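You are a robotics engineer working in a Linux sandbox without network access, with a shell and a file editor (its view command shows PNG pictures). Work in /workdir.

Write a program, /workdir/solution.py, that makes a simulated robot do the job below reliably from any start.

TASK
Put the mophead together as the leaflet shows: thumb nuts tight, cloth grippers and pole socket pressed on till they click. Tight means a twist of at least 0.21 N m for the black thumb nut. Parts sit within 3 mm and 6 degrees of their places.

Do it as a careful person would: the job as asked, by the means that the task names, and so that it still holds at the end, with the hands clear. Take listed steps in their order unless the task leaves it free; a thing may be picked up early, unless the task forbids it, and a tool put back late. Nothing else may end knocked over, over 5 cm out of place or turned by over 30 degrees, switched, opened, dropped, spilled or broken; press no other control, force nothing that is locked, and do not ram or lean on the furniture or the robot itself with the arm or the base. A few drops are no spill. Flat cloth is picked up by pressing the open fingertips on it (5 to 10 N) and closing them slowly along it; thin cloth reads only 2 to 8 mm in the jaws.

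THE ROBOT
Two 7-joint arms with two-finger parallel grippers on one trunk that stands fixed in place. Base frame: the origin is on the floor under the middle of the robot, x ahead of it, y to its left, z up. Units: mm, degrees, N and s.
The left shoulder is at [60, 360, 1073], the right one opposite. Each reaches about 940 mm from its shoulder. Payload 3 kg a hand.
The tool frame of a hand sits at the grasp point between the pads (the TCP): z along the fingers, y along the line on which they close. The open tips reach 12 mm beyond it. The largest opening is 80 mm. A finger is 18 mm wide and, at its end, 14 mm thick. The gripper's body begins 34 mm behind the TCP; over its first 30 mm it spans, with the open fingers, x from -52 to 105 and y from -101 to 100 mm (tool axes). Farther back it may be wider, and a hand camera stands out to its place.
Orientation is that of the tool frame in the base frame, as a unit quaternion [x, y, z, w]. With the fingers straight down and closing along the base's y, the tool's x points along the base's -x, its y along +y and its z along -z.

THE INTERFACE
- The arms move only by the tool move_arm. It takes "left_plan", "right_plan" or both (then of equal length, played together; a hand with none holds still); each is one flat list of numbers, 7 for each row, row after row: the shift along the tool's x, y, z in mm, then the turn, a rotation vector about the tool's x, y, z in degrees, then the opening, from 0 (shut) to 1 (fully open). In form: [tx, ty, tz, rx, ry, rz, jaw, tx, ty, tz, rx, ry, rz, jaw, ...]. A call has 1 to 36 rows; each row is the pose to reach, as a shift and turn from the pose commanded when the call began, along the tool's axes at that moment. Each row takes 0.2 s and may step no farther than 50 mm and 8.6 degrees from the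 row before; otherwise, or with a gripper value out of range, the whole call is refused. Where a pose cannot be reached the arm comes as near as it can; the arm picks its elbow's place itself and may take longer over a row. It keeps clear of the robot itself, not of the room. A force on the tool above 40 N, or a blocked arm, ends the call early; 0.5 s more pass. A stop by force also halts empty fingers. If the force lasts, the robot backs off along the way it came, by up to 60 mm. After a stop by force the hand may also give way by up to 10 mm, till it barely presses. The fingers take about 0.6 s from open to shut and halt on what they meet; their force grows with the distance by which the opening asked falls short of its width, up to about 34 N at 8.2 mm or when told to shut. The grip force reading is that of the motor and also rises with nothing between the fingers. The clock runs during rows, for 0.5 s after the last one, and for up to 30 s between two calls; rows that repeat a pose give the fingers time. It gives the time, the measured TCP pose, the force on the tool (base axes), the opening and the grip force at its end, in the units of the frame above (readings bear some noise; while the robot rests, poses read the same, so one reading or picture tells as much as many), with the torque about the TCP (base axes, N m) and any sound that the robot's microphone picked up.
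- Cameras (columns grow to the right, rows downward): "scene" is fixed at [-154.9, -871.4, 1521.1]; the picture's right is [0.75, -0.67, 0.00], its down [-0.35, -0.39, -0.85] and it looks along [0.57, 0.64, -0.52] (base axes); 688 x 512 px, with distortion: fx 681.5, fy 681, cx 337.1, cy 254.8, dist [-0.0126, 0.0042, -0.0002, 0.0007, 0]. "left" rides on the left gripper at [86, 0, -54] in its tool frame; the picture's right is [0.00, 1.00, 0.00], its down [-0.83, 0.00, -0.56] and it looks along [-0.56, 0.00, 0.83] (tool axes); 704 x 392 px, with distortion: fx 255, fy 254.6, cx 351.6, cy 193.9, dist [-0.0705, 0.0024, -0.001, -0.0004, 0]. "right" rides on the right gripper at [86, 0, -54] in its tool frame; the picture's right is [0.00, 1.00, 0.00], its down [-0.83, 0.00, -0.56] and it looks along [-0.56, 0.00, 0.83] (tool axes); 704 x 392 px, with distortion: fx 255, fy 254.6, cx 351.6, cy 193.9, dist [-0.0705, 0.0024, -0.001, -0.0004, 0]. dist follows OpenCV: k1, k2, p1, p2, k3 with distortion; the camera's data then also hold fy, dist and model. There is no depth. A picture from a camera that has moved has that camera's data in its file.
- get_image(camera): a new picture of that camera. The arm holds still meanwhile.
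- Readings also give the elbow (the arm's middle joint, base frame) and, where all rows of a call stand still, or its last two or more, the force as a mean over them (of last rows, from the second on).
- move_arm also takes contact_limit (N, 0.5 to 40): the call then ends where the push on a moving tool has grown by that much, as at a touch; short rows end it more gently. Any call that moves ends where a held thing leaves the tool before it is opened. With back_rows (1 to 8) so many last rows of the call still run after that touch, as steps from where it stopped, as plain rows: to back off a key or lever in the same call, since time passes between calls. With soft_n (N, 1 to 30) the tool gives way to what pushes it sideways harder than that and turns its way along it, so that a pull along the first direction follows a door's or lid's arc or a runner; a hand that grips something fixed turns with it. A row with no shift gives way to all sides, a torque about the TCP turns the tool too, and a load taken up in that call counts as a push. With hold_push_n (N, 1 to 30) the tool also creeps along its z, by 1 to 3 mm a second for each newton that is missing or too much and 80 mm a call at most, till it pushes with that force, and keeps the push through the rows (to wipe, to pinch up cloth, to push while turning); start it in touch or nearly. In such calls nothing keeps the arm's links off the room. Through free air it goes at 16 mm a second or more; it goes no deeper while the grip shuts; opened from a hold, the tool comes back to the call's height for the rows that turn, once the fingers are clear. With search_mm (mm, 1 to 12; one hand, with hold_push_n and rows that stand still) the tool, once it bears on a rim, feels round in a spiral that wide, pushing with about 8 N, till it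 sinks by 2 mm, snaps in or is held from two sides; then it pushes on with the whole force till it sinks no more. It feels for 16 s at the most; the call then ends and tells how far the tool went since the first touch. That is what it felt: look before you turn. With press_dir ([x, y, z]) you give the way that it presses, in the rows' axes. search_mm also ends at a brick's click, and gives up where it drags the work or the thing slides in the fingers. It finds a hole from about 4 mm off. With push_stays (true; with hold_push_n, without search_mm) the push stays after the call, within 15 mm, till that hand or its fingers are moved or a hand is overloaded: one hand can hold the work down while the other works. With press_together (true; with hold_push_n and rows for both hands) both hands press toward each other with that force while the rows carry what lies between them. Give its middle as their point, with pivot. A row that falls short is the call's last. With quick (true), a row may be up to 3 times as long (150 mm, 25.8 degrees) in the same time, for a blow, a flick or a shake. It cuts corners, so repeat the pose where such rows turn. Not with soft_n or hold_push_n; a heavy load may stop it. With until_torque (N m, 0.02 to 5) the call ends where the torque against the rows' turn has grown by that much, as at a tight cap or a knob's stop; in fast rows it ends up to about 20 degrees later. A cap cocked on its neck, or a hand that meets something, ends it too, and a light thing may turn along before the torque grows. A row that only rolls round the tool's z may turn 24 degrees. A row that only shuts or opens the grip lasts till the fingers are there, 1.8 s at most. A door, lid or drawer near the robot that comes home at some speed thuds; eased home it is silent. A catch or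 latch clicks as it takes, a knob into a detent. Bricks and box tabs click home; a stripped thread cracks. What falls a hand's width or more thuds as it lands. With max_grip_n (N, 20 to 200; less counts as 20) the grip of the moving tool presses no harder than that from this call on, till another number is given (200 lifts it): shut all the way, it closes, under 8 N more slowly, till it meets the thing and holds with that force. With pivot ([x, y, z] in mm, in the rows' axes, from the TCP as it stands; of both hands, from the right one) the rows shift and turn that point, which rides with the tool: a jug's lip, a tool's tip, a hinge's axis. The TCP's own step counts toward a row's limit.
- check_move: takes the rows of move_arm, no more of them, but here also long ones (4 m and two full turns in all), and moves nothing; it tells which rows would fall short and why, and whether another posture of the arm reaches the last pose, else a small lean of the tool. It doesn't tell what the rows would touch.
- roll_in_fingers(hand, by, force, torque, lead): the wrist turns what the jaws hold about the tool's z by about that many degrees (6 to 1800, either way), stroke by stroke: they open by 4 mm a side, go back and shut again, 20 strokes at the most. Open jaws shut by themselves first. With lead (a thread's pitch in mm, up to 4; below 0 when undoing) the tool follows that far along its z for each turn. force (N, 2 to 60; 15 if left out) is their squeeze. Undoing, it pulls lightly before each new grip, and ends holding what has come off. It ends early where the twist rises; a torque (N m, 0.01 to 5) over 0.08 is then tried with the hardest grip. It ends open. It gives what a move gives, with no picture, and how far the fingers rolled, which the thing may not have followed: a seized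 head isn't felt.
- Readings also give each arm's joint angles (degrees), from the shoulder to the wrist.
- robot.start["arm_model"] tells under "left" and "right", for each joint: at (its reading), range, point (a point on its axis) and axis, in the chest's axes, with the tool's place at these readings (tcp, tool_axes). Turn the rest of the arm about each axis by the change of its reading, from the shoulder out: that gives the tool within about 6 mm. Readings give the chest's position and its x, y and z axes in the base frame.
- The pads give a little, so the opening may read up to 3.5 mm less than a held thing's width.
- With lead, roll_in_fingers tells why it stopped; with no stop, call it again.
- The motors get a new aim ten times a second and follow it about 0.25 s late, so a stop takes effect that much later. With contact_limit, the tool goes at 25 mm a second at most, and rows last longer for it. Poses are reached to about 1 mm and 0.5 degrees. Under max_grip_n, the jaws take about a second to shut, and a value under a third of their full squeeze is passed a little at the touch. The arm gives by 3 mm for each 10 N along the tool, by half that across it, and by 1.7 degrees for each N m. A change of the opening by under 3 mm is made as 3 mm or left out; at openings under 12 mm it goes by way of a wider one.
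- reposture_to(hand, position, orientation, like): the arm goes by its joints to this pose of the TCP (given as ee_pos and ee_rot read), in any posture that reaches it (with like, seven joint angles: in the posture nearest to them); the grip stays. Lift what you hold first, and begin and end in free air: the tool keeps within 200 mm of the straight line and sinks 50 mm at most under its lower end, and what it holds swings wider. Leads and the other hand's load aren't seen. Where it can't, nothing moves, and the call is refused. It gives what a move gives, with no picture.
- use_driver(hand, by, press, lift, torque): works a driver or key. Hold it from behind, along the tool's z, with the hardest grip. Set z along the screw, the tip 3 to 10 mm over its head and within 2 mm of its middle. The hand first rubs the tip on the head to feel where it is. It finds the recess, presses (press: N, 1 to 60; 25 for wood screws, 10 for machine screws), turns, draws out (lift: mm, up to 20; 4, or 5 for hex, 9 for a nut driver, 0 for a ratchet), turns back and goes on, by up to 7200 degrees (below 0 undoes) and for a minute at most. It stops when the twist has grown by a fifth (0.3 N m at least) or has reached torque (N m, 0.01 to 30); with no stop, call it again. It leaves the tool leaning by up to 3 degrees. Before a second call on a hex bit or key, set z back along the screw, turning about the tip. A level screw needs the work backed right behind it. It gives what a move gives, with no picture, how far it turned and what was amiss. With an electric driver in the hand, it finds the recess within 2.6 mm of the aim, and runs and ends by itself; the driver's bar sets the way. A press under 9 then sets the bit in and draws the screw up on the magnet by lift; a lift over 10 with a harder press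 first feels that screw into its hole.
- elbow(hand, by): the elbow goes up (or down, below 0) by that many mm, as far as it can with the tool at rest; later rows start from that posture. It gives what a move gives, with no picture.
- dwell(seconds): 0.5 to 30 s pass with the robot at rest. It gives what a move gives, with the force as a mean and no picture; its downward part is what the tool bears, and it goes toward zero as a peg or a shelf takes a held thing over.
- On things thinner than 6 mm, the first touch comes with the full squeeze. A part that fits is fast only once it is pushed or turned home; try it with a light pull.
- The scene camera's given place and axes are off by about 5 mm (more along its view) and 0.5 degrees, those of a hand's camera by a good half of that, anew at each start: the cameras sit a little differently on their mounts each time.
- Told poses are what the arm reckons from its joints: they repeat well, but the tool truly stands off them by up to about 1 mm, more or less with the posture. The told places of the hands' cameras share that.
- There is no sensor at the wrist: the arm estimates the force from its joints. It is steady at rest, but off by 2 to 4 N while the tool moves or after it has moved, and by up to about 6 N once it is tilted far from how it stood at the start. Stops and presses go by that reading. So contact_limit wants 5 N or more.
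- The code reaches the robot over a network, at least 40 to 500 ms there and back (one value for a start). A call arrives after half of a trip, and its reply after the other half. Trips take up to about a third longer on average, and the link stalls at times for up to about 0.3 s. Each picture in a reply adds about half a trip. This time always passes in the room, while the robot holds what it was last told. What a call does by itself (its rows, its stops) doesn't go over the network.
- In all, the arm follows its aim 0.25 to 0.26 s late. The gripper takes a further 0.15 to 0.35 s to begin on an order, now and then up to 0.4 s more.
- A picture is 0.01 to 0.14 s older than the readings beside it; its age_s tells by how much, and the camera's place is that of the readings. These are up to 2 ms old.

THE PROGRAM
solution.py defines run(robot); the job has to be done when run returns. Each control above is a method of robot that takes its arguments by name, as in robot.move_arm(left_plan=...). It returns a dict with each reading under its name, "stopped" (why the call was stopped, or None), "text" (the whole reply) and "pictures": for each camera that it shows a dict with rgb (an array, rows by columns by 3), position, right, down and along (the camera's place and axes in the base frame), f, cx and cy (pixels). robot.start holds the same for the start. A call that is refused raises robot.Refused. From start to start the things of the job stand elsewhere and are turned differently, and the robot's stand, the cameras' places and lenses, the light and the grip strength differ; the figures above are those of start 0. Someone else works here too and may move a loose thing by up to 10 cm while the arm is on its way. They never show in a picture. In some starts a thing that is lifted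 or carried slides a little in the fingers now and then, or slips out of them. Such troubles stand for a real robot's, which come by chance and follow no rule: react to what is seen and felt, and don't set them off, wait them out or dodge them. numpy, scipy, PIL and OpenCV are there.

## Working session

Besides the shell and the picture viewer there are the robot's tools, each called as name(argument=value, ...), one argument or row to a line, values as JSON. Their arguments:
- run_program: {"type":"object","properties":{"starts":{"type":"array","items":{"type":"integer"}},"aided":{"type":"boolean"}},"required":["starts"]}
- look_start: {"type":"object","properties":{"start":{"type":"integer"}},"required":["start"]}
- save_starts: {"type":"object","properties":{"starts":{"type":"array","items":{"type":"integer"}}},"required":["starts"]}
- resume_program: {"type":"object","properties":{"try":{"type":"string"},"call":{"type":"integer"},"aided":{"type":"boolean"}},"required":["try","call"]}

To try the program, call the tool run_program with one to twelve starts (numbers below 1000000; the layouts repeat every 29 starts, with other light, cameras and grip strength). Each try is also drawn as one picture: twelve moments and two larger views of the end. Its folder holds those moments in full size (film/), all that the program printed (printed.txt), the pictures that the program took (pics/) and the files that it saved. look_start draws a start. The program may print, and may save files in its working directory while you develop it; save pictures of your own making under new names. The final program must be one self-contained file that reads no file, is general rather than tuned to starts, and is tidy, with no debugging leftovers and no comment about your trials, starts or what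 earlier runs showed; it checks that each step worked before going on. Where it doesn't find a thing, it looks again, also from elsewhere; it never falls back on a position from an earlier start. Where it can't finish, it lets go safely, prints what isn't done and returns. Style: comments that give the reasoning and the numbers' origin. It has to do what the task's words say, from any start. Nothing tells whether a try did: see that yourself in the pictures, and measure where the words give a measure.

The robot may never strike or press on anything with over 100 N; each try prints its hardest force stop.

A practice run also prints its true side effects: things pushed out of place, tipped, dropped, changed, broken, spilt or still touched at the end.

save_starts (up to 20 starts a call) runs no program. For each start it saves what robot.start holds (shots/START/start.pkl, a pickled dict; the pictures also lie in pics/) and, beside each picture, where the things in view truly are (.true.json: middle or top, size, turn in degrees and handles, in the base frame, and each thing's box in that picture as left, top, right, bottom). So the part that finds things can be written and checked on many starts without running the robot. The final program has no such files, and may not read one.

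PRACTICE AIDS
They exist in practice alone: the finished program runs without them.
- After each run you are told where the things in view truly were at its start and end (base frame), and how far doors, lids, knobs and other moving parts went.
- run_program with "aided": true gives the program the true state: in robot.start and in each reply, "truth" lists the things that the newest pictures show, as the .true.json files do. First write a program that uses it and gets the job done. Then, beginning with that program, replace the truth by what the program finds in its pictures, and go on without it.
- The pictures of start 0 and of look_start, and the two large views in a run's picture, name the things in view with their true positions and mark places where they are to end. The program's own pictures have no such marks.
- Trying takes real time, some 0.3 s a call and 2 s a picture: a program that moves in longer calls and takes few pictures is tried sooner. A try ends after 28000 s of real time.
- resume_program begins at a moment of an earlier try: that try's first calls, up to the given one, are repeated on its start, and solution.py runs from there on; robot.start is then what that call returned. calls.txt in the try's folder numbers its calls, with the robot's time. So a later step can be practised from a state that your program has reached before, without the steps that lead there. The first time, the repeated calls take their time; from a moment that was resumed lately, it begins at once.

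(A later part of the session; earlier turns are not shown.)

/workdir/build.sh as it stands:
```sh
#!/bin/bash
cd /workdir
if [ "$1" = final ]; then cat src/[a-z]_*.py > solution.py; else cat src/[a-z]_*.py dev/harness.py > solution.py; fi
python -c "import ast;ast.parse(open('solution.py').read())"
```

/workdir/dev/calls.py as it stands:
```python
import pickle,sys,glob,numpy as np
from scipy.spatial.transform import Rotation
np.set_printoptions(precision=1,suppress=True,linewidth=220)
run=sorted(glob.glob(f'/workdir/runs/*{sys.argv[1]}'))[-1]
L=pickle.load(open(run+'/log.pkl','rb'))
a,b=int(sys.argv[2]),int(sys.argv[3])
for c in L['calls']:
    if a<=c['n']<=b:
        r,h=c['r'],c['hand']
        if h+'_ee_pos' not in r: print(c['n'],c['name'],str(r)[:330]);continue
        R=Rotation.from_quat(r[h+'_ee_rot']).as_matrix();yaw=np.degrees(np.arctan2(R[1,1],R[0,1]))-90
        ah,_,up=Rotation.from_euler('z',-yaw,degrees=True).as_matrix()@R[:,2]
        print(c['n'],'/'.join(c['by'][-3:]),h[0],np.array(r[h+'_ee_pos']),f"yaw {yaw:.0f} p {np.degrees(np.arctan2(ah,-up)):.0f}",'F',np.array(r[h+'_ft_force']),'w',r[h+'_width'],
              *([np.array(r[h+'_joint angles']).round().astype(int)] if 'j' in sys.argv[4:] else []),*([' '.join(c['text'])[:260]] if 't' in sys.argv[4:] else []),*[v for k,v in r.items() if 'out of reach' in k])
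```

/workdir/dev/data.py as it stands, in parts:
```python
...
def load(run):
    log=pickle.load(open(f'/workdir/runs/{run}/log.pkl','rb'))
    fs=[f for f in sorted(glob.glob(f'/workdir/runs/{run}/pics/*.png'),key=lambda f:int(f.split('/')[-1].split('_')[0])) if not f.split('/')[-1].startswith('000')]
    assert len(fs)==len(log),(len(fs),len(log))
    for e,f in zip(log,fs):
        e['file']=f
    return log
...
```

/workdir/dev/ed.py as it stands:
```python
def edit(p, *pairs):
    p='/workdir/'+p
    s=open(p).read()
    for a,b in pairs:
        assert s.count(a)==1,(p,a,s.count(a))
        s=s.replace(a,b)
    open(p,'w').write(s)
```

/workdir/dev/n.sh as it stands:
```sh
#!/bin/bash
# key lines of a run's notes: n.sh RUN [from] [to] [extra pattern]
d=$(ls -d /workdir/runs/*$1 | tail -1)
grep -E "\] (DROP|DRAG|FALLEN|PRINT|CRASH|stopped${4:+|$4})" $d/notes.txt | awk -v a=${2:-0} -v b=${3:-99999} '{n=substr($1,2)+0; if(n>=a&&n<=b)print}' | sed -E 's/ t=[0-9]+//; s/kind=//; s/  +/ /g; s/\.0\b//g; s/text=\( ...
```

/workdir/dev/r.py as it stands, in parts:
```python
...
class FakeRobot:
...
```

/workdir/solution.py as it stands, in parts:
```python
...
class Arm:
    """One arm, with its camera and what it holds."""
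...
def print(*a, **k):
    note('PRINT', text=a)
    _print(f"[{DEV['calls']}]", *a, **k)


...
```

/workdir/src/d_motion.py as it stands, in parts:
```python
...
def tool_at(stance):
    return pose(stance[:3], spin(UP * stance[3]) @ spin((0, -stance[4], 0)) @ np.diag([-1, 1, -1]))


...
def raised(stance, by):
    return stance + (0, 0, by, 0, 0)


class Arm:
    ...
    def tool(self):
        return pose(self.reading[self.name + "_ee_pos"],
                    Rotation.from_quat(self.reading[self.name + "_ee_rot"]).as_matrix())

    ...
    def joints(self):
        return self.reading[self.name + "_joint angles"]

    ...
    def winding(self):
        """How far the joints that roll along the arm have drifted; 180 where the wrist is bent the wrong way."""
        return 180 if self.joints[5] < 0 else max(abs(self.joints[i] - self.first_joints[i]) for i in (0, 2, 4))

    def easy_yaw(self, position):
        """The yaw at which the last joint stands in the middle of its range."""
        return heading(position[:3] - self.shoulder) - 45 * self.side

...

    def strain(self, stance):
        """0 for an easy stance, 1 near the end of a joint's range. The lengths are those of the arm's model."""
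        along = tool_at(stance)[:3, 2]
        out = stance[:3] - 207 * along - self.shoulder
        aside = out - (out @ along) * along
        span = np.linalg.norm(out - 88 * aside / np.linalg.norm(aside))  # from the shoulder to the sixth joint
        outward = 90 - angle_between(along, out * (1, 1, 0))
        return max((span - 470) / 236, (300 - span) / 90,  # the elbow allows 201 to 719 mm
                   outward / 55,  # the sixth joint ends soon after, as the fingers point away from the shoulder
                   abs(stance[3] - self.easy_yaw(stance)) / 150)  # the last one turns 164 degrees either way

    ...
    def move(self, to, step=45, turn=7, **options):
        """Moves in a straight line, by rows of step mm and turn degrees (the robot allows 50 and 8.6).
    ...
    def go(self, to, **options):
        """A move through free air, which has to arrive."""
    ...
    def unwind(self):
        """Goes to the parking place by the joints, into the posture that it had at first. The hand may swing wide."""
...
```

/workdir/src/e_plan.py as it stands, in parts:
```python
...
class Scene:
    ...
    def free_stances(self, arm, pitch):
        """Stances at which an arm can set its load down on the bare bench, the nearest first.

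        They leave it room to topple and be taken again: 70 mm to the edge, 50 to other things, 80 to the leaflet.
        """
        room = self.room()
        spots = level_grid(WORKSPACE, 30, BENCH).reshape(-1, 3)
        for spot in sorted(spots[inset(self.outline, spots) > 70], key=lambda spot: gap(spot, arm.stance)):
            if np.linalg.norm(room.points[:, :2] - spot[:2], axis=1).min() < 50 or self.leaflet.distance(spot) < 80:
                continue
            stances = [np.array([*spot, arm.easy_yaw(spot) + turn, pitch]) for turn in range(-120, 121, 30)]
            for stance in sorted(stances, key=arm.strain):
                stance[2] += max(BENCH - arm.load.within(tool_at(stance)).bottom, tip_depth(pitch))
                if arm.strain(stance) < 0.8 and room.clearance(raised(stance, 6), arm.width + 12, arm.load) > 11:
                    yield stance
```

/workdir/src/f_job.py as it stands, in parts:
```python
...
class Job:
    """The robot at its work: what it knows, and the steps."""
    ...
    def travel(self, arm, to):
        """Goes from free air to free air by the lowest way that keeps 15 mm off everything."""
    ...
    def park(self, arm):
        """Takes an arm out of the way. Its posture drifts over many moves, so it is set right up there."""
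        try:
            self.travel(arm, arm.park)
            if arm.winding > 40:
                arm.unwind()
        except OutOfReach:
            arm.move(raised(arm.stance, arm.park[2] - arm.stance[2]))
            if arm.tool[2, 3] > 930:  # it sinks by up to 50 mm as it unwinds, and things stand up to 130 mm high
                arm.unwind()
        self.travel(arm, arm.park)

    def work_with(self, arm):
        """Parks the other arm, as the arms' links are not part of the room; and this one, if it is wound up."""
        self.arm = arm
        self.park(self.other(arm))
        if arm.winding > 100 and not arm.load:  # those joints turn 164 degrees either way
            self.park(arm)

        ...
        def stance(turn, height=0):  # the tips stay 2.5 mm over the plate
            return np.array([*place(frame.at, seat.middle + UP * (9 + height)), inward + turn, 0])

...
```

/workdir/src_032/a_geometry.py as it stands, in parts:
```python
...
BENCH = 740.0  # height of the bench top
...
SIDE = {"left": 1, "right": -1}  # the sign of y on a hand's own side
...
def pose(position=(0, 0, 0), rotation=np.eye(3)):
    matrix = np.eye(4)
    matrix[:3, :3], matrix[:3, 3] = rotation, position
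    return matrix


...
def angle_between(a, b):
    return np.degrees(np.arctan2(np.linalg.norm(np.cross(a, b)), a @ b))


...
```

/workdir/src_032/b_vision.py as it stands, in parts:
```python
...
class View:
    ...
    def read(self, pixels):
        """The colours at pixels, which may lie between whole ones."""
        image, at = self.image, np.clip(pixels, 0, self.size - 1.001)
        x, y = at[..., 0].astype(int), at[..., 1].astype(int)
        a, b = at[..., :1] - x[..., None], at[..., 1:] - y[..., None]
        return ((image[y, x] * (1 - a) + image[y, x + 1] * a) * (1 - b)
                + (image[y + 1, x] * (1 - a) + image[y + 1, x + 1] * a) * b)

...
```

```bash
cd /workdir; cat >> solution.py <<'EOF'
_init = Arm.__init__
def __init__(self, robot, name):
    _init(self, robot, name)
    self.first_joints = [13.5, -12.6, 6.2, 137.0, 1.6, 55.5, 18.7] if name == 'left' else [1.3, -1.6, 1.4, 129.9, 0.1, 51.7, 2.6]
Arm.__init__ = __init__
EOF
python - <<'EOF'
import pickle,glob,numpy as np
J=np.array([[pickle.load(open(f,'rb'))[h+'_joint angles'] for h in('left','right')] for f in glob.glob('/workdir/shots/*/start.pkl')])
print(J.min(0),J.max(0))
EOF
```

```text
[[ -1.9 -31.4  -1.1  96.8  -2.1  45.7  -2.8]
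 [ -7.4 -37.5  -0.5  98.1  -1.9  45.1  -6.6]] [[ 35.3  18.2   8.3 158.    3.5  66.2  41.6]
 [ 26.4  23.3   6.8 153.5   2.9  64.   30.6]]
```

resume_program(
  try="032_start2026",
  call=263,
  aided=true,
)

```text
start 2026: the program ran to its end; ended at 785 s after 82 calls; force stops 0; side effects: none; picture: runs/033_start2026/film.png
truly, at the start (base frame, mm): mop frame middle [526.0, -77.0, 764.0], turned -84.0 degrees; swivel post middle [535.0, 116.0, 768.0], turned -6.0 degrees; keeper plate middle [383.0, 25.0, 756.0], turned -95.0 degrees; yellow marker ring middle [661.0, -173.0, 746.0], turned -173.0 degrees; pole socket middle [377.0, -153.0, 754.0], turned 87.0 degrees; black thumb nut middle [644.0, 118.0, 746.0], turned -147.0 degrees; black thumb nut middle [637.0, -66.0, 746.0], turned 91.0 degrees; cloth gripper middle [429.0, -176.0, 748.0], turned 3.0 degrees; cloth gripper middle [359.0, 164.0, 748.0], turned 88.0 degrees; cloth gripper middle [394.0, -236.0, 748.0], turned -97.0 degrees; cloth gripper middle [648.0, -120.0, 748.0], turned 30.0 degrees; new filter middle [600.0, 290.0, 770.0], turned -90.0 degrees; scrap tray middle [710.0, 255.0, 755.0], turned -90.0 degrees; vacuum motor unit middle [680.0, 400.0, 808.0], turned -90.0 degrees; crevice nozzle middle [830.0, 220.0, 762.0], turned -90.0 degrees; foam sleeve middle [830.0, 290.0, 762.0], turned -90.0 degrees
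truly, at the end (base frame, mm): mop frame middle [526.0, -77.0, 764.0], turned -84.0 degrees; swivel post middle [526.0, -77.0, 783.0], turned 96.0 degrees; keeper plate middle [383.0, 25.0, 756.0], turned -95.0 degrees; yellow marker ring middle [661.0, -173.0, 746.0], turned -173.0 degrees; pole socket middle [377.0, -153.0, 754.0], turned 87.0 degrees; black thumb nut middle [644.0, 118.0, 746.0], turned -147.0 degrees; black thumb nut middle [637.0, -66.0, 746.0], turned 91.0 degrees; cloth gripper middle [563.0, -177.0, 756.0], turned 54.0 degrees; cloth gripper middle [540.0, 28.0, 756.0], turned 98.0 degrees; cloth gripper middle [511.0, -182.0, 756.0], turned -106.0 degrees; cloth gripper middle [489.0, 22.0, 756.0], turned 161.0 degrees; vacuum motor unit middle [680.0, 400.0, 808.0], turned -90.0 degrees; new filter middle [600.0, 290.0, 770.0], turned -90.0 degrees; clogged filter middle [750.0, 490.0, 770.0], turned -90.0 degrees
[3] Looking again: the left hand does not reach [440. 220. 967.].
[80] left []
END calls 80 time 784.9 cpu 22 looks 19
```

```bash
cd /workdir; python dev/calls.py 033_start2026 1 14 j | cut -c1-170; python - <<'EOF'
import pickle
L=pickle.load(open('/workdir/runs/033_start2026/log.pkl','rb'))
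for c in L['calls']:
    if c['name']=='reposture_to': print(c['n'],c['text'],c['r']['stopped'],c['r']['time'])
EOF
```

```text
1 survey/travel/go l [513.4 170.2 885.8] yaw -43 p 16 F [-1.5 -1.   0.7] w 80.1 [  42   26  -32  117 -139  -33  118] row 7 (row 7: joint 6, 7 at its end (1 is at the shou
2 survey/travel/go l [512.9 170.7 885.9] yaw -43 p 16 F [-0.8 -1.1 -0.4] w 80.1 [  43   26  -32  117 -139  -33  118] row 1 (row 1: joint 6, 7 at its end (1 is at the shou
3 survey/travel/go l [511.6 171.1 886.2] yaw -43 p 16 F [-0.5 -0.9  1.2] w 80.1 [  43   25  -32  118 -139  -32  119] row 1 (row 1: joint 6, 7 at its end (1 is at the shou
4 clear_hands/withdraw/go l [510.7 172.  891.5] yaw -43 p 16 F [-1.3 -1.6  0.5] w 80.1 [  44   25  -33  118 -140  -32  120] row 1 (row 1: joint 6, 7 at its end (1 is at t
5 clear_hands/withdraw/go l [509.7 171.7 894.9] yaw -43 p 17 F [-1.  -0.9  1.4] w 80.1 [  44   24  -33  118 -140  -32  120] row 1 (row 1: joint 6, 7 at its end (1 is at t
6 clear_hands/withdraw/go l [510.1 171.4 899.9] yaw -43 p 17 F [-0.6 -1.4  0.4] w 80.1 [  45   24  -34  118 -140  -33  120] row 1 (row 1: joint 6, 7 at its end (1 is at t
7 park/travel/go l [503.  192.  905.9] yaw -41 p 17 F [-0.8 -1.6  0. ] w 80.1 [  46   21  -37  121 -141  -32  120] row 1 (row 1: joint 6, 7 at its end (1 is at the should
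8 park/travel/go l [495.7 211.1 911.6] yaw -38 p 17 F [-1.  -1.9  0.1] w 80.1 [  48   19  -41  124 -141  -32  120] row 1 (row 1: joint 6, 7 at its end (1 is at the should
9 park/travel/go l [491.8 221.  914. ] yaw -37 p 16 F [-0.3 -1.2  0.4] w 80.1 [  48   18  -43  125 -141  -32  120] row 1 (row 1: joint 6, 7 at its end (1 is at the should
10 assemble/clear_hands/park l [492.1 220.6 918.3] yaw -37 p 16 F [-0.6 -2.5 -0.8] w 80.1 [  50   18  -45  125 -141  -33  120] row 1 (row 1: joint 6, 7 at its end (1 is a
11 park/travel/go l [477.9 265.3 916.4] yaw -32 p 15 F [-0.1 -1.4  0. ] w 80.1 [  54   16  -53  130 -141  -32  119] row 2 (row 2: joint 6, 7 at its end (1 is at the shoul
12 park/travel/go l [474.8 273.9 919.7] yaw -31 p 15 F [-1.3 -0.6  0. ] w 80.1 [  54   16  -55  130 -142  -32  120] row 1 (row 1: joint 6, 7 at its end (1 is at the shoul
13 park/travel/go l [470.8 283.1 922. ] yaw -30 p 15 F [ 0.2 -1.6  0.1] w 80.1 [  56   15  -57  132 -142  -32  120] row 1 (row 1: joint 6, 7 at its end (1 is at the shoul
14 park/travel/go r [ 400.3 -520.  1040. ] yaw -0 p -0 F [ 0.3 -0.1  0.8] w 79.8 [-60 -34  33 151  21  60 -42]
15 [] None 637.1
21 [] None 647.9
47 [] None 706.0
```

```bash
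cd /workdir; python - <<'EOF'
exec(open('/workdir/dev/ed.py').read())
edit('src/f_job.py',
('''        try:
            self.travel(arm, arm.park)
            if arm.winding > 40:
                arm.unwind()
        except OutOfReach:
            arm.move(raised(arm.stance, arm.park[2] - arm.stance[2]))
            if arm.tool[2, 3] > 930:  # it sinks by up to 50 mm as it unwinds, and things stand up to 130 mm high
                arm.unwind()
        self.travel(arm, arm.park)
''','''        with contextlib.suppress(OutOfReach):
            if arm.wrist_flipped:  # it will soon meet its stops, so it gains height first
                arm.go(raised(arm.stance, arm.park[2] - arm.stance[2]))
            self.travel(arm, arm.park)
        if arm.winding > 40 and arm.stance[2] > BENCH + 170:  # things stand up to 135 mm high
            arm.unwind()
        self.travel(arm, arm.park)
'''),
('''        if arm.winding > 100 and not arm.load:  # those joints turn 164 degrees either way
''','''        if (arm.winding > 100 or arm.wrist_flipped) and not arm.load:
'''))
edit('src/d_motion.py',
('''        """How far the joints that roll along the arm have drifted; 180 where the wrist is bent the wrong way."""
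        return 180 if self.joints[5] < 0 else max(abs(self.joints[i] - self.first_joints[i]) for i in (0, 2, 4))
''','''        """How far the joints that roll along the arm have drifted. They turn 164 degrees either way."""
        return max(abs(self.joints[i] - self.first_joints[i]) for i in (0, 2, 4))

    @property
    def wrist_flipped(self):
        """Whether the sixth joint is bent the wrong way, where it has only 33 degrees."""
        return self.joints[5] < 0
'''),
('''    def strain(self, stance):
        """0 for an easy stance, 1 near the end of a joint's range. The lengths are those of the arm's model."""
''','''    def strain(self, stance):
        """0 for an easy stance, 1 near the end of a joint's range. The lengths are those of the arm's model."""
'''),
('''                   outward / 55,  # the sixth joint ends soon after, as the fingers point away from the shoulder
''','''                   outward / 46,  # the sixth joint ends soon after, as the fingers point away from the shoulder
'''))
EOF
sed -n '/def park/,/def withdraw/p' src/f_job.py; python - <<'EOF'
# how far outward were the stances used so far, and j6 there
exec(open('/workdir/dev/t.py').read())
rows=[]
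for run in sorted(glob.glob('/workdir/runs/02[56]_*')+glob.glob('/workdir/runs/03[012]_*')):
    L=pickle.load(open(run+'/log.pkl','rb'))
    for c in L['calls']:
        if c['name']=='move_arm' and c['by'][-1]=='grip' and c['by'][-2:] in (['take','grip'],['let_go','grip']) :
            h=c['hand'];r=c['r'];T=pose(r[h+'_ee_pos'],Rotation.from_quat(r[h+'_ee_rot']).as_matrix())
            along=T[:3,2];out=T[:3,3]-207*along-np.array([60,360*SIDE[h],1073])
            o=90-angle_between(along,out*(1,1,0))
            if o>15: rows.append((round(o),round(r[h+'_joint angles'][5]),round(r[h+'_joint angles'][4]),round(np.hypot(*out[:2])),c['by'][-3],run[-12:]))
for r in sorted(rows): print(r)
EOF
```

```text
    def park(self, arm):
        """Takes an arm out of the way. Its posture drifts over many moves, so it is set right up there."""
        with contextlib.suppress(OutOfReach):
            if arm.wrist_flipped:  # it will soon meet its stops, so it gains height first
                arm.go(raised(arm.stance, arm.park[2] - arm.stance[2]))
            self.travel(arm, arm.park)
        if arm.winding > 40 and arm.stance[2] > BENCH + 170:  # things stand up to 135 mm high
            arm.unwind()
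        self.travel(arm, arm.park)

    def work_with(self, arm):
        """Parks the other arm, as the arms' links are not part of the room; and this one, if it is wound up."""
        self.arm = arm
        self.park(self.other(arm))
        if (arm.winding > 100 or arm.wrist_flipped) and not arm.load:
            self.park(arm)

    def withdraw(self, arm):
(15, 10, -20, 594, 'fetch', '/025_start18')
(16, 39, -115, 337, 'fetch', '/025_start18')
(18, 15, -70, 531, 'fetch', '32_start2003')
(18, 43, 95, 576, 'set_down', '/026_start22')
(19, -22, -43, 349, 'set_down', 's/026_start9')
(20, 97, -141, 379, 'set_down', 's/026_start1')
(21, -19, -59, 399, 'set_down', '32_start2003')
(21, 48, 111, 459, 'set_down', '/025_start15')
(22, -19, -90, 454, 'set_down', '32_start2026')
(22, -8, -5, 490, 'set_down', '/026_start22')
(22, 9, 67, 552, 'set_down', '/026_start17')
(22, 52, 110, 498, 'set_down', 's/025_start1')
(24, -1, 12, 563, 'set_down', '32_start2024')
(24, 0, -12, 564, 'set_down', '/026_start20')
(24, 4, 15, 599, 'set_down', 's/026_start0')
(28, 28, 108, 540, 'set_down', '/026_start17')
(29, 33, -120, 464, 'fetch', '32_start2003')
(39, 37, -143, 402, 'fetch', '/026_start17')
```

```bash
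cd /workdir; python - <<'EOF'
exec(open('/workdir/dev/ed.py').read())
edit('src/d_motion.py',
('''    def strain(self, stance):
''','''    def outward(self, stance):
        """By how many degrees the fingers point away from the shoulder. From about 15 on, the wrist may flip."""
        return 90 - angle_between(tool_at(stance)[:3, 2], (stance[:3] - self.shoulder) * (1, 1, 0))

    def strain(self, stance):
'''),
('''        outward = 90 - angle_between(along, out * (1, 1, 0))
''',''),
('''                   outward / 46,  # the sixth joint ends soon after, as the fingers point away from the shoulder
''','''                   self.outward(stance) / 55,  # the sixth joint ends soon after
'''))
edit('src/e_plan.py',
('''            for stance in sorted(stances, key=arm.strain):
''','''            for stance in sorted((stance for stance in stances if arm.outward(stance) < 15), key=arm.strain):
'''))
EOF
python - <<'EOF'
exec(open('/workdir/dev/r.py').read())
job=Job(FakeRobot(0));a=job.arms[0]
for turn in range(-120,121,30):
    s=np.array([560,140,790,a.easy_yaw(np.array([560,140,790]))+turn,45.]);print(turn,round(a.outward(s)),round(a.strain(s),2))
EOF
```

```text
-120 -43 0.8
-90 -30 0.6
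-60 -11 0.4
-30 11 0.2
0 30 0.55
30 43 0.78
60 43 0.78
90 30 0.6
120 11 0.8
```

```bash
cd /workdir; ./build.sh; cat dev/rim.py >> solution.py; echo "SEED = 1; TRIES = 8" >> solution.py; awk 'length>120' src/*.py
```

```text
(no output)
```

run_program(
  starts=[2001,2008,2012,2016,2024,2026],
  aided=true,
)

```text
start 2001: the program ran to its end; ended at 2849 s after 1476 calls; force stops 0; side effects: none; picture: runs/034_start2001/film.png
truly, at the start (base frame, mm): mop frame middle [603.0, -53.0, 764.0], turned -92.0 degrees; swivel post middle [662.0, 137.0, 768.0], turned -131.0 degrees; keeper plate middle [465.0, -43.0, 756.0], turned -93.0 degrees; yellow marker ring middle [687.0, -255.0, 746.0], turned -149.0 degrees; pole socket middle [553.0, -245.0, 754.0], turned -173.0 degrees; black thumb nut middle [408.0, -55.0, 746.0], turned -4.0 degrees; black thumb nut middle [399.0, -200.0, 746.0], turned 49.0 degrees; cloth gripper middle [567.0, 191.0, 748.0], turned -66.0 degrees; cloth gripper middle [459.0, 93.0, 748.0], turned -115.0 degrees; cloth gripper middle [506.0, 253.0, 748.0], turned -97.0 degrees; cloth gripper middle [404.0, 112.0, 748.0], turned -9.0 degrees; wooden rest middle [465.0, -43.0, 746.0], turned -93.0 degrees; new filter middle [650.0, 290.0, 770.0], turned -90.0 degrees; scrap tray middle [760.0, 255.0, 755.0], turned -90.0 degrees; vacuum motor unit middle [730.0, 400.0, 808.0], turned -90.0 degrees; mophead leaflet middle [837.0, -63.0, 873.0], turned -88.0 degrees
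truly, at the end (base frame, mm): mop frame middle [623.0, -74.0, 764.0], turned -89.0 degrees; keeper plate middle [624.0, -74.0, 773.0], turned -89.0 degrees; yellow marker ring middle [624.0, -74.0, 783.0], turned -139.0 degrees; pole socket middle [624.0, -73.0, 825.0], turned -100.0 degrees; black thumb nut middle [624.0, -122.0, 783.0], turned -112.0 degrees; black thumb nut middle [622.0, -26.0, 783.0], turned 129.0 degrees; cloth gripper middle [595.0, 29.0, 756.0], turned -9.0 degrees; cloth gripper middle [651.0, -176.0, 756.0], turned 171.0 degrees; cloth gripper middle [647.0, 30.0, 756.0], turned -170.0 degrees; cloth gripper middle [599.0, -177.0, 756.0], turned -53.0 degrees; vacuum motor unit middle [730.0, 400.0, 808.0], turned -90.0 degrees; new filter middle [650.0, 290.0, 770.0], turned -90.0 degrees
[110] Looking again: the cloth gripper slipped out of the left hand.
[203] Looking again: the cloth gripper is not where it was seen.
[230] Looking again: the cloth gripper slipped out of the left hand.
[293] Looking again: the post slipped out of the left hand.
[365] Looking again: the post slipped out of the left hand.
[401] Looking again: the post slipped out of the left hand.
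[487] Looking again: the post slipped out of the left hand.
[568] Looking again: the plate slipped out of the right hand.
[645] Looking again: the plate slipped out of the left hand.
[735] Looking again: the nut slipped out of the right hand.
[913] Looking again: the nut slipped out of the right hand.
[1127] Looking again: the ring slipped out of the right hand.
[1307] Looking again: the socket slipped out of the right hand.
[1386] Looking again: the socket slipped out of the right hand.
[1476] The mophead is put together.
END calls 1476 time 2849.2 cpu 501 looks 277

start 2008: the program ran to its end; ended at 1077 s after 436 calls; force stops 4, the hardest at 46 N; side effects: none; picture: runs/034_start2008/film.png
truly, at the start (base frame, mm): mop frame middle [630.0, -4.0, 764.0], turned -88.0 degrees; swivel post middle [494.0, 118.0, 768.0], turned -97.0 degrees; keeper plate middle [481.0, -40.0, 756.0], turned -119.0 degrees; yellow marker ring middle [598.0, -208.0, 746.0], turned 96.0 degrees; pole socket middle [738.0, -187.0, 754.0], turned -21.0 degrees; black thumb nut middle [439.0, 118.0, 746.0], turned 101.0 degrees; black thumb nut middle [468.0, -173.0, 746.0], turned -112.0 degrees; cloth gripper middle [738.0, -47.0, 748.0], turned -1.0 degrees; cloth gripper middle [734.0, 163.0, 748.0], turned 60.0 degrees; cloth gripper middle [504.0, 308.0, 748.0], turned 55.0 degrees; cloth gripper middle [735.0, 30.0, 748.0], turned -168.0 degrees; wooden rest middle [481.0, -40.0, 746.0], turned -119.0 degrees; new filter middle [700.0, 340.0, 770.0], turned -90.0 degrees; vacuum motor unit middle [780.0, 450.0, 808.0], turned -90.0 degrees; scrap tray middle [810.0, 305.0, 755.0], turned -90.0 degrees; mophead leaflet middle [896.0, 3.0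, 873.0], turned -88.0 degrees
truly, at the end (base frame, mm): mop frame middle [627.0, 0.0, 764.0], turned -87.0 degrees; swivel post middle [494.0, 118.0, 768.0], turned -97.0 degrees; keeper plate middle [481.0, -40.0, 756.0], turned -119.0 degrees; yellow marker ring middle [598.0, -208.0, 746.0], turned 96.0 degrees; pole socket middle [738.0, -187.0, 754.0], turned -21.0 degrees; black thumb nut middle [439.0, 118.0, 746.0], turned 101.0 degrees; black thumb nut middle [468.0, -173.0, 746.0], turned -112.0 degrees; cloth gripper middle [658.0, -102.0, 756.0], turned 47.0 degrees; cloth gripper middle [651.0, 103.0, 760.0], turned 41.0 degrees; cloth gripper middle [475.0, 469.0, 748.0], turned 127.0 degrees; cloth gripper middle [606.0, -104.0, 756.0], turned -120.0 degrees; new filter middle [700.0, 340.0, 770.0], turned -90.0 degrees
[102] Looking again: the cloth gripper slipped out of the left hand.
[136] Looking again: the cloth gripper slipped out of the left hand.
[178] Looking again: the cloth gripper has slid in the jaws.
[249] Looking again: the right hand was stopped on its way: stopped in row 2 (right hand): the force on the tool passed its limit at 43 N (the readings are from after the stop); the commanded pose is now the measured one.
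[316] Looking again: the left hand was stopped on its way: stopped in row 2 (left hand): the force on the tool passed its limit at 46 N (the readings are from after the stop); the commanded pose is now the measured one.
[376] Looking again: the left hand was stopped on its way: stopped in row 2 (left hand): the force on the tool passed its limit at 45 N (the readings are from after the stop); the commanded pose is now the measured one.
[385] Looking again: the cloth gripper slipped out of the left hand.
[426] Looking again: the left hand was stopped on its way: stopped in row 2 (left hand): the force on the tool passed its limit at 43 N (the readings are from after the stop); the commanded pose is now the measured one.
[436] Not done: cloth gripper, cloth gripper, post, plate, nut, nut, ring, socket
END calls 436 time 1077.2 cpu 323 looks 115

start 2012: the program ran to its end; ended at 1104 s after 428 calls; force stops 0; side effects: none; picture: runs/034_start2012/film.png
truly, at the start (base frame, mm): mop frame middle [514.0, -97.0, 764.0], turned -98.0 degrees; swivel post middle [505.0, 88.0, 768.0], turned 77.0 degrees; keeper plate middle [399.0, -91.0, 756.0], turned -89.0 degrees; yellow marker ring middle [614.0, -284.0, 746.0], turned 25.0 degrees; pole socket middle [647.0, -76.0, 754.0], turned 85.0 degrees; black thumb nut middle [647.0, 33.0, 746.0], turned -171.0 degrees; black thumb nut middle [330.0, -142.0, 746.0], turned 155.0 degrees; cloth gripper middle [339.0, -88.0, 748.0], turned 120.0 degrees; cloth gripper middle [338.0, 5.0, 748.0], turned 154.0 degrees; cloth gripper middle [372.0, 73.0, 748.0], turned 77.0 degrees; cloth gripper middle [411.0, -292.0, 748.0], turned 149.0 degrees; new filter middle [600.0, 240.0, 770.0],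 turned -90.0 degrees; scrap tray middle [710.0, 205.0, 755.0], turned -90.0 degrees; mophead leaflet middle [794.0, -116.0, 873.0], turned -93.0 degrees; crevice nozzle middle [830.0, 170.0, 762.0], turned -90.0 degrees; vacuum motor unit middle [680.0, 350.0, 808.0], turned -90.0 degrees
truly, at the end (base frame, mm): mop frame middle [515.0, -98.0, 764.0], turned -98.0 degrees; swivel post middle [505.0, 88.0, 768.0], turned 77.0 degrees; keeper plate middle [399.0, -91.0, 756.0], turned -89.0 degrees; yellow marker ring middle [614.0, -284.0, 746.0], turned 25.0 degrees; pole socket middle [647.0, -76.0, 754.0], turned 85.0 degrees; black thumb nut middle [647.0, 33.0, 746.0], turned -171.0 degrees; black thumb nut middle [330.0, -142.0, 746.0], turned 155.0 degrees; cloth gripper middle [554.0, 1.0, 756.0], turned -142.0 degrees; cloth gripper middle [476.0, -197.0, 756.0], turned 88.0 degrees; cloth gripper middle [299.0, 118.0, 748.0], turned 106.0 degrees; cloth gripper middle [527.0, -203.0, 756.0], turned 170.0 degrees; vacuum motor unit middle [680.0, 350.0, 808.0], turned -90.0 degrees; new filter middle [600.0, 240.0, 770.0], turned -90.0 degrees; clogged filter middle [750.0, 440.0, 770.0], turned -90.0 degrees
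[107] Looking again: the cloth gripper slipped out of the left hand.
[180] Looking again: the jaws closed to 0.0 mm where the cloth gripper was.
[209] Looking again: the cloth gripper is not where it was seen.
[239] Looking again: the cloth gripper is not where it was seen.
[280] Looking again: the cloth gripper is not where it was seen.
[344] Looking again: the cloth gripper is not where it was seen.
[368] Looking again: no hand can get at the cloth gripper.
[398] Looking again: the cloth gripper is not where it was seen.
[425] Looking again: the cloth gripper is not where it was seen.
[428] Not done: cloth gripper, post, plate, nut, nut, ring, socket
END calls 428 time 1103.7 cpu 483 looks 123

start 2016: the program ran to its end; ended at 2396 s after 1143 calls; force stops 2, the hardest at 40 N; side effects: none; picture: runs/034_start2016/film.png
truly, at the start (base frame, mm): mop frame middle [490.0, -45.0, 764.0], turned -90.0 degrees; swivel post middle [323.0, 66.0, 768.0], turned -75.0 degrees; keeper plate middle [363.0, -129.0, 756.0], turned -79.0 degrees; yellow marker ring middle [590.0, 67.0, 746.0], turned 86.0 degrees; pole socket middle [397.0, 5.0, 754.0], turned 70.0 degrees; black thumb nut middle [581.0, 153.0, 746.0], turned 155.0 degrees; black thumb nut middle [584.0, -53.0, 746.0], turned 140.0 degrees; cloth gripper middle [503.0, 215.0, 748.0], turned -155.0 degrees; cloth gripper middle [386.0, 116.0, 748.0], turned -37.0 degrees; cloth gripper middle [405.0, -253.0, 748.0], turned -32.0 degrees; cloth gripper middle [588.0, -174.0, 748.0], turned 131.0 degrees; new filter middle [550.0, 290.0, 770.0], turned -90.0 degrees; vacuum motor unit middle [630.0, 400.0, 808.0], turned -90.0 degrees; scrap tray middle [660.0, 255.0,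 755.0], turned -90.0 degrees; mophead leaflet middle [739.0, -56.0, 873.0], turned -87.0 degrees; crevice nozzle middle [780.0, 220.0, 762.0], turned -90.0 degrees
truly, at the end (base frame, mm): mop frame middle [489.0, -45.0, 764.0], turned -91.0 degrees; swivel post middle [490.0, -45.0, 783.0], turned -91.0 degrees; keeper plate middle [489.0, -44.0, 773.0], turned -90.0 degrees; yellow marker ring middle [590.0, 67.0, 746.0], turned 86.0 degrees; pole socket middle [337.0, 55.0, 754.0], turned -43.0 degrees; black thumb nut middle [472.0, 223.0, 746.0], turned -160.0 degrees; black thumb nut middle [489.0, -93.0, 783.0], turned 177.0 degrees; cloth gripper middle [517.0, 58.0, 756.0], turned -141.0 degrees; cloth gripper middle [465.0, 58.0, 756.0], turned -11.0 degrees; cloth gripper middle [462.0, -148.0, 756.0], turned -49.0 degrees; cloth gripper middle [514.0, -148.0, 756.0], turned -168.0 degrees; dosing cup middle [555.0, 595.0, 768.0], turned -90.0 degrees; vacuum motor unit middle [630.0, 400.0, 808.0], turned -90.0 degrees; new filter middle [550.0, 290.0, 770.0], turned -90.0 degrees; clogged filter middle [700.0, 490.0, 770.0], turned -90.0 degrees; peg board middle [710.0, 605.0, 765.0], turned -90.0 degrees
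[100] Looking again: the cloth gripper slipped out of the right hand.
[172] Looking again: the cloth gripper slipped out of the left hand.
[248] Looking again: the post slipped out of the right hand.
[319] Looking again: the post slipped out of the right hand.
[370] Looking again: the plate slipped out of the right hand.
[484] Looking again: the plate slipped out of the left hand.
[579] Looking again: the nut slipped out of the left hand.
[853] Looking again: the nut is not where it was seen.
[898] Looking again: the nut is not where it was seen.
[917] Looking again: the nut is not where it was seen.
[961] Looking again: the nut is not where it was seen.
[1004] Looking again: the nut is not where it was seen.
[1048] Looking again: the nut is not where it was seen.
[1095] Looking again: the nut is not where it was seen.
[1140] Looking again: the nut is not where it was seen.
[1143] Not done: nut, ring, socket
END calls 1143 time 2396.1 cpu 532 looks 258

start 2024: the program ran to its end; ended at 2288 s after 1092 calls; force stops 0; side effects: none; picture: runs/034_start2024/film.png
truly, at the start (base frame, mm): mop frame middle [495.0, 69.0, 764.0], turned -92.0 degrees; swivel post middle [383.0, 226.0, 768.0], turned -167.0 degrees; keeper plate middle [378.0, 110.0, 756.0], turned -68.0 degrees; yellow marker ring middle [457.0, -106.0, 746.0], turned 47.0 degrees; pole socket middle [370.0, -18.0, 754.0], turned 55.0 degrees; black thumb nut middle [288.0, 72.0, 746.0], turned 177.0 degrees; black thumb nut middle [606.0, 157.0, 746.0], turned -36.0 degrees; cloth gripper middle [456.0, 337.0, 748.0], turned 138.0 degrees; cloth gripper middle [603.0, 50.0, 748.0], turned -25.0 degrees; cloth gripper middle [362.0, 363.0, 748.0], turned -172.0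 degrees; cloth gripper middle [301.0, -140.0, 748.0], turned 0.0 degrees; new filter middle [550.0, 390.0, 770.0], turned -90.0 degrees; scrap tray middle [660.0, 355.0, 755.0], turned -90.0 degrees; vacuum motor unit middle [630.0, 500.0, 808.0], turned -90.0 degrees; wooden rest middle [378.0, 110.0, 746.0], turned -68.0 degrees; mophead leaflet middle [743.0, 52.0, 873.0], turned -91.0 degrees
truly, at the end (base frame, mm): mop frame middle [495.0, 74.0, 764.0], turned -92.0 degrees; keeper plate middle [495.0, 74.0, 773.0], turned -92.0 degrees; yellow marker ring middle [495.0, 74.0, 783.0], turned 16.0 degrees; pole socket middle [496.0, 74.0, 825.0], turned -92.0 degrees; black thumb nut middle [497.0, 122.0, 783.0], turned 75.0 degrees; black thumb nut middle [494.0, 26.0, 783.0], turned -122.0 degrees; cloth gripper middle [525.0, 176.0, 756.0], turned 166.0 degrees; cloth gripper middle [518.0, -30.0, 756.0], turned -87.0 degrees; cloth gripper middle [473.0, 178.0, 756.0], turned -47.0 degrees; cloth gripper middle [466.0, -28.0, 756.0], turned 58.0 degrees; vacuum motor unit middle [630.0, 500.0, 808.0], turned -90.0 degrees; new filter middle [550.0, 390.0, 770.0], turned -90.0 degrees; clogged filter middle [700.0, 590.0, 770.0], turned -90.0 degrees; scrap tray middle [660.0, 355.0, 755.0], turned -90.0 degrees
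[103] Looking again: the cloth gripper slipped out of the left hand.
[152] Looking again: the cloth gripper slipped out of the left hand.
[195] Looking again: the cloth gripper is not where it was seen.
[253] Looking again: the post slipped out of the left hand.
[279] Looking again: the post slipped out of the left hand.
[377] Looking again: the plate slipped out of the left hand.
[451] Looking again: the plate slipped out of the left hand.
[547] Looking again: the nut slipped out of the left hand.
[742] Looking again: the nut slipped out of the left hand.
[920] Looking again: the ring slipped out of the right hand.
[1010] Looking again: the socket slipped out of the left hand.
[1039] Looking again: the socket slipped out of the left hand.
[1092] The mophead is put together.
END calls 1092 time 2287.8 cpu 364 looks 208

start 2026: the program ran to its end; ended at 3714 s after 1514 calls; force stops 0; side effects: none; picture: runs/034_start2026/film.png
truly, at the start (base frame, mm): mop frame middle [526.0, -77.0, 764.0], turned -84.0 degrees; swivel post middle [535.0, 116.0, 768.0], turned -6.0 degrees; keeper plate middle [383.0, 25.0, 756.0], turned -95.0 degrees; yellow marker ring middle [661.0, -173.0, 746.0], turned -173.0 degrees; pole socket middle [377.0, -153.0, 754.0], turned 87.0 degrees; black thumb nut middle [644.0, 118.0, 746.0], turned -147.0 degrees; black thumb nut middle [637.0, -66.0, 746.0], turned 91.0 degrees; cloth gripper middle [429.0, -176.0, 748.0], turned 3.0 degrees; cloth gripper middle [359.0, 164.0, 748.0], turned 88.0 degrees; cloth gripper middle [394.0, -236.0, 748.0], turned -97.0 degrees; cloth gripper middle [648.0, -120.0, 748.0], turned 30.0 degrees; new filter middle [600.0, 290.0, 770.0], turned -90.0 degrees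; scrap tray middle [710.0, 255.0, 755.0], turned -90.0 degrees; vacuum motor unit middle [680.0, 400.0, 808.0], turned -90.0 degrees; crevice nozzle middle [830.0, 220.0, 762.0], turned -90.0 degrees; foam sleeve middle [830.0, 290.0, 762.0], turned -90.0 degrees
truly, at the end (base frame, mm): mop frame middle [529.0, -77.0, 764.0], turned -83.0 degrees; swivel post middle [530.0, -77.0, 783.0], turned 97.0 degrees; keeper plate middle [529.0, -77.0, 773.0], turned -83.0 degrees; yellow marker ring middle [529.0, -77.0, 783.0], turned 43.0 degrees; pole socket middle [530.0, -76.0, 825.0], turned 96.0 degrees; black thumb nut middle [535.0, -125.0, 783.0], turned 139.0 degrees; black thumb nut middle [524.0, -30.0, 783.0], turned 160.0 degrees; cloth gripper middle [567.0, -177.0, 756.0], turned 54.0 degrees; cloth gripper middle [543.0, 28.0, 756.0], turned 84.0 degrees; cloth gripper middle [515.0, -183.0, 756.0], turned -120.0 degrees; cloth gripper middle [492.0, 22.0, 756.0], turned -46.0 degrees; dosing cup middle [605.0, 595.0, 768.0], turned -90.0 degrees; vacuum motor unit middle [680.0, 400.0, 808.0], turned -90.0 degrees; new filter middle [600.0, 290.0, 770.0], turned -90.0 degrees; clogged filter middle [750.0, 490.0, 770.0], turned -90.0 degrees
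[101] Looking again: the cloth gripper slipped out of the left hand.
[174] Looking again: the cloth gripper slipped out of the right hand.
[239] Looking again: there is no free spot for the cloth gripper.
[303] Looking again: the cloth gripper is not where it was seen.
[360] Looking again: the post slipped out of the left hand.
[385] Looking again: the post slipped out of the left hand.
[422] Looking again: the post slipped out of the left hand.
[499] Looking again: the plate slipped out of the right hand.
[604] Looking again: the plate slipped out of the right hand.
[699] Looking again: the nut slipped out of the right hand.
[894] Looking again: the nut slipped out of the right hand.
[1092] Looking again: the ring slipped out of the right hand.
[1236] Looking again: the socket slipped out of the right hand.
[1304] Looking again: the socket slipped out of the right hand.
[1368] Looking again: the socket slipped out of the right hand.
[1407] Looking again: the socket slipped out of the left hand.
[1465] Looking again: the socket slipped out of the right hand.
[1514] The mophead is put together.
END calls 1514 time 3713.9 cpu 587 looks 308
```

```bash
cd /workdir; dev/n.sh 034_start2008 100 440 "PLAN|touch|inspect|sound|follow_load" | cut -c1-200
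```

```text
[100] DROP cloth gripper at=[679.7 122.8 839.2 0.1 -0. ] rim=2.68
[102] PRINT the cloth gripper slipped out of the left hand.',)
[126] FALLEN cloth gripper looks=[34, 35, 36] spot=[656. 102. 761.6] score=0.77 at=[656.2 102.8 763.3] tilt=58.00 true=([656, 102, 763], 53)
[127] PLAN cloth gripper tilt=0.00 hand=left grasp=[504.1 308.5 760. -45. 0. ] width=29 next=[ 652.4 101.2 768. -133.4 0. ] clearance=30.00
[136] stopped why=stopped in row 4 (left hand): the held thing left the tool; the commanded pose is now the measured one by=['mount', 'put', 'travel', 'go']
[136] PRINT the cloth gripper slipped out of the left hand.',)
[160] FALLEN cloth gripper looks=[44, 45, 46] spot=[656. 101.6 761.7] score=0.76 at=[656.2 102.7 763.3] tilt=58.00 true=([656, 102, 763], 53)
[161] PLAN cloth gripper tilt=0.00 hand=left grasp=[522.3 281.6 760. -60. 0. ] width=29 next=[ 652.7 101.2 768. -118.4 0. ] clearance=30.00
[172] follow_load cloth gripper look=48 share=0.67 n=63 at=[652.8 99.9 793. ] moved=[ 0.3 -1. 0. ] err=[ 0.8 -0.1 -0. ]
[178] follow_load cloth gripper look=49 share=0.12 n=53 at=[652.4 97.2 769. ] moved=[-0.1 -2.2 0. ] err=[-0.6 -1.8 -7. ]
[178] PRINT the cloth gripper has slid in the jaws.',)
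[199] touch by=['survey', 'set_down', 'lower'] hand=left z=744.50 force=[-3.1, 0.6, 3.6] stopped=False w=26.40 went=[]
[224] FALLEN cloth gripper looks=[62, 63, 64] spot=[650.9 104.6 762. ] score=0.73 at=[650.7 105. 759.8] tilt=24.31 true=([651, 104, 760], 25)
[233] PLAN cloth gripper tilt=0.00 hand=right grasp=[652.3 200.2 762. 45. 15. ] width=29 next=[646. 103.9 770. 17.8 15. ] clearance=20.11
[245] follow_load cloth gripper look=66 share=0.63 n=35 at=[647.6 104.4 793.9] moved=[-0.1 0.1 0. ] err=[-1.4 -0.6 -0.1]
[249] stopped why=stopped in row 2 (right hand): the force on the tool passed its limit at 43 N (the readings are from after the stop); the commanded pose is now the me by=['assemble', 'moun
[249] PRINT the right hand was stopped on its way: stopped in row 2 (right hand): the force on the tool passed its limit at 43 N (the readings are from after the stop); the commanded pose is
[268] touch by=['survey', 'set_down', 'lower'] hand=right z=750.41 force=[2.2, 1, 2.8] stopped=True w=25.80 went=[]
[296] FALLEN cloth gripper looks=[79, 80, 81] spot=[650.2 105.5 762. ] score=0.78 at=[650.4 105. 759.5] tilt=19.35 true=([651, 105, 760], 22)
[298] PLAN cloth gripper tilt=0.00 hand=left grasp=[ 532.2 -123.5 760. -15. 0. ] width=29 next=[647.6 104.4 768. 2.7 0. ] clearance=24.13
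[312] follow_load cloth gripper look=83 share=0.47 n=48 at=[647.4 105.4 793.5] moved=[0. 0.2 0. ] err=[-0.6 0.4 0.5]
[316] stopped why=stopped in row 2 (left hand): the force on the tool passed its limit at 46 N (the readings are from after the stop); the commanded pose is now the mea by=['assemble', 'moun
[316] PRINT the left hand was stopped on its way: stopped in row 2 (left hand): the force on the tool passed its limit at 46 N (the readings are from after the stop); the commanded pose is n
[335] touch by=['survey', 'set_down', 'lower'] hand=left z=745.90 force=[-1.1, 0.2, 1.2] stopped=True w=26.20 went=[]
[361] FALLEN cloth gripper looks=[96, 97, 98] spot=[651. 103.8 762.3] score=0.74 at=[651. 104.1 760.1] tilt=22.72 true=([651, 104, 760], 21)
[362] PLAN cloth gripper tilt=0.00 hand=left grasp=[648.9 197.2 760. -90. 0. ] width=29 next=[647.8 104.5 768. -12.3 0. ] clearance=21.12
[372] follow_load cloth gripper look=100 share=0.55 n=44 at=[648.8 104.6 793. ] moved=[0.1 0.3 0. ] err=[-0.2 0.6 0. ]
[376] stopped why=stopped in row 2 (left hand): the force on the tool passed its limit at 45 N (the readings are from after the stop); the commanded pose is now the mea by=['assemble', 'moun
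[376] PRINT the left hand was stopped on its way: stopped in row 2 (left hand): the force on the tool passed its limit at 45 N (the readings are from after the stop); the commanded pose is n
[385] sound heard=['heard: thud'] by=['assemble', 'survey', 'travel', 'go']
[385] stopped why=stopped in row 13 (left hand): the held thing left the tool; the commanded pose is now the measured one by=['assemble', 'survey', 'travel', 'go']
[385] PRINT the cloth gripper slipped out of the left hand.',)
[410] FALLEN cloth gripper looks=[110, 111, 112] spot=[651.4 103.6 762. ] score=0.70 at=[651.2 104. 759.6] tilt=21.79 true=([651, 103, 760], 24)
[411] PLAN cloth gripper tilt=0.00 hand=left grasp=[777.6 87. 760. -0. 0. ] width=29 next=[648.7 103.6 768. -12.5 0. ] clearance=2.95
[422] follow_load cloth gripper look=114 share=0.47 n=47 at=[648.4 104.1 793.7] moved=[-0.4 0.7 0. ] err=[-0.6 0.1 0.7]
[426] stopped why=stopped in row 2 (left hand): the force on the tool passed its limit at 43 N (the readings are from after the stop); the commanded pose is now the mea by=['assemble', 'moun
[426] PRINT the left hand was stopped on its way: stopped in row 2 (left hand): the force on the tool passed its limit at 43 N (the readings are from after the stop); the commanded pose is n
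[432] touch by=['empty_hands', 'set_down', 'lower'] hand=left z=744.50 force=[-1.3, 0.1, 1.3] stopped=True w=26.40 went=[]
[436] PRINT text=('Not done: cloth gripper, cloth gripper, post, plate, nut, nut, ring, socket',)
```

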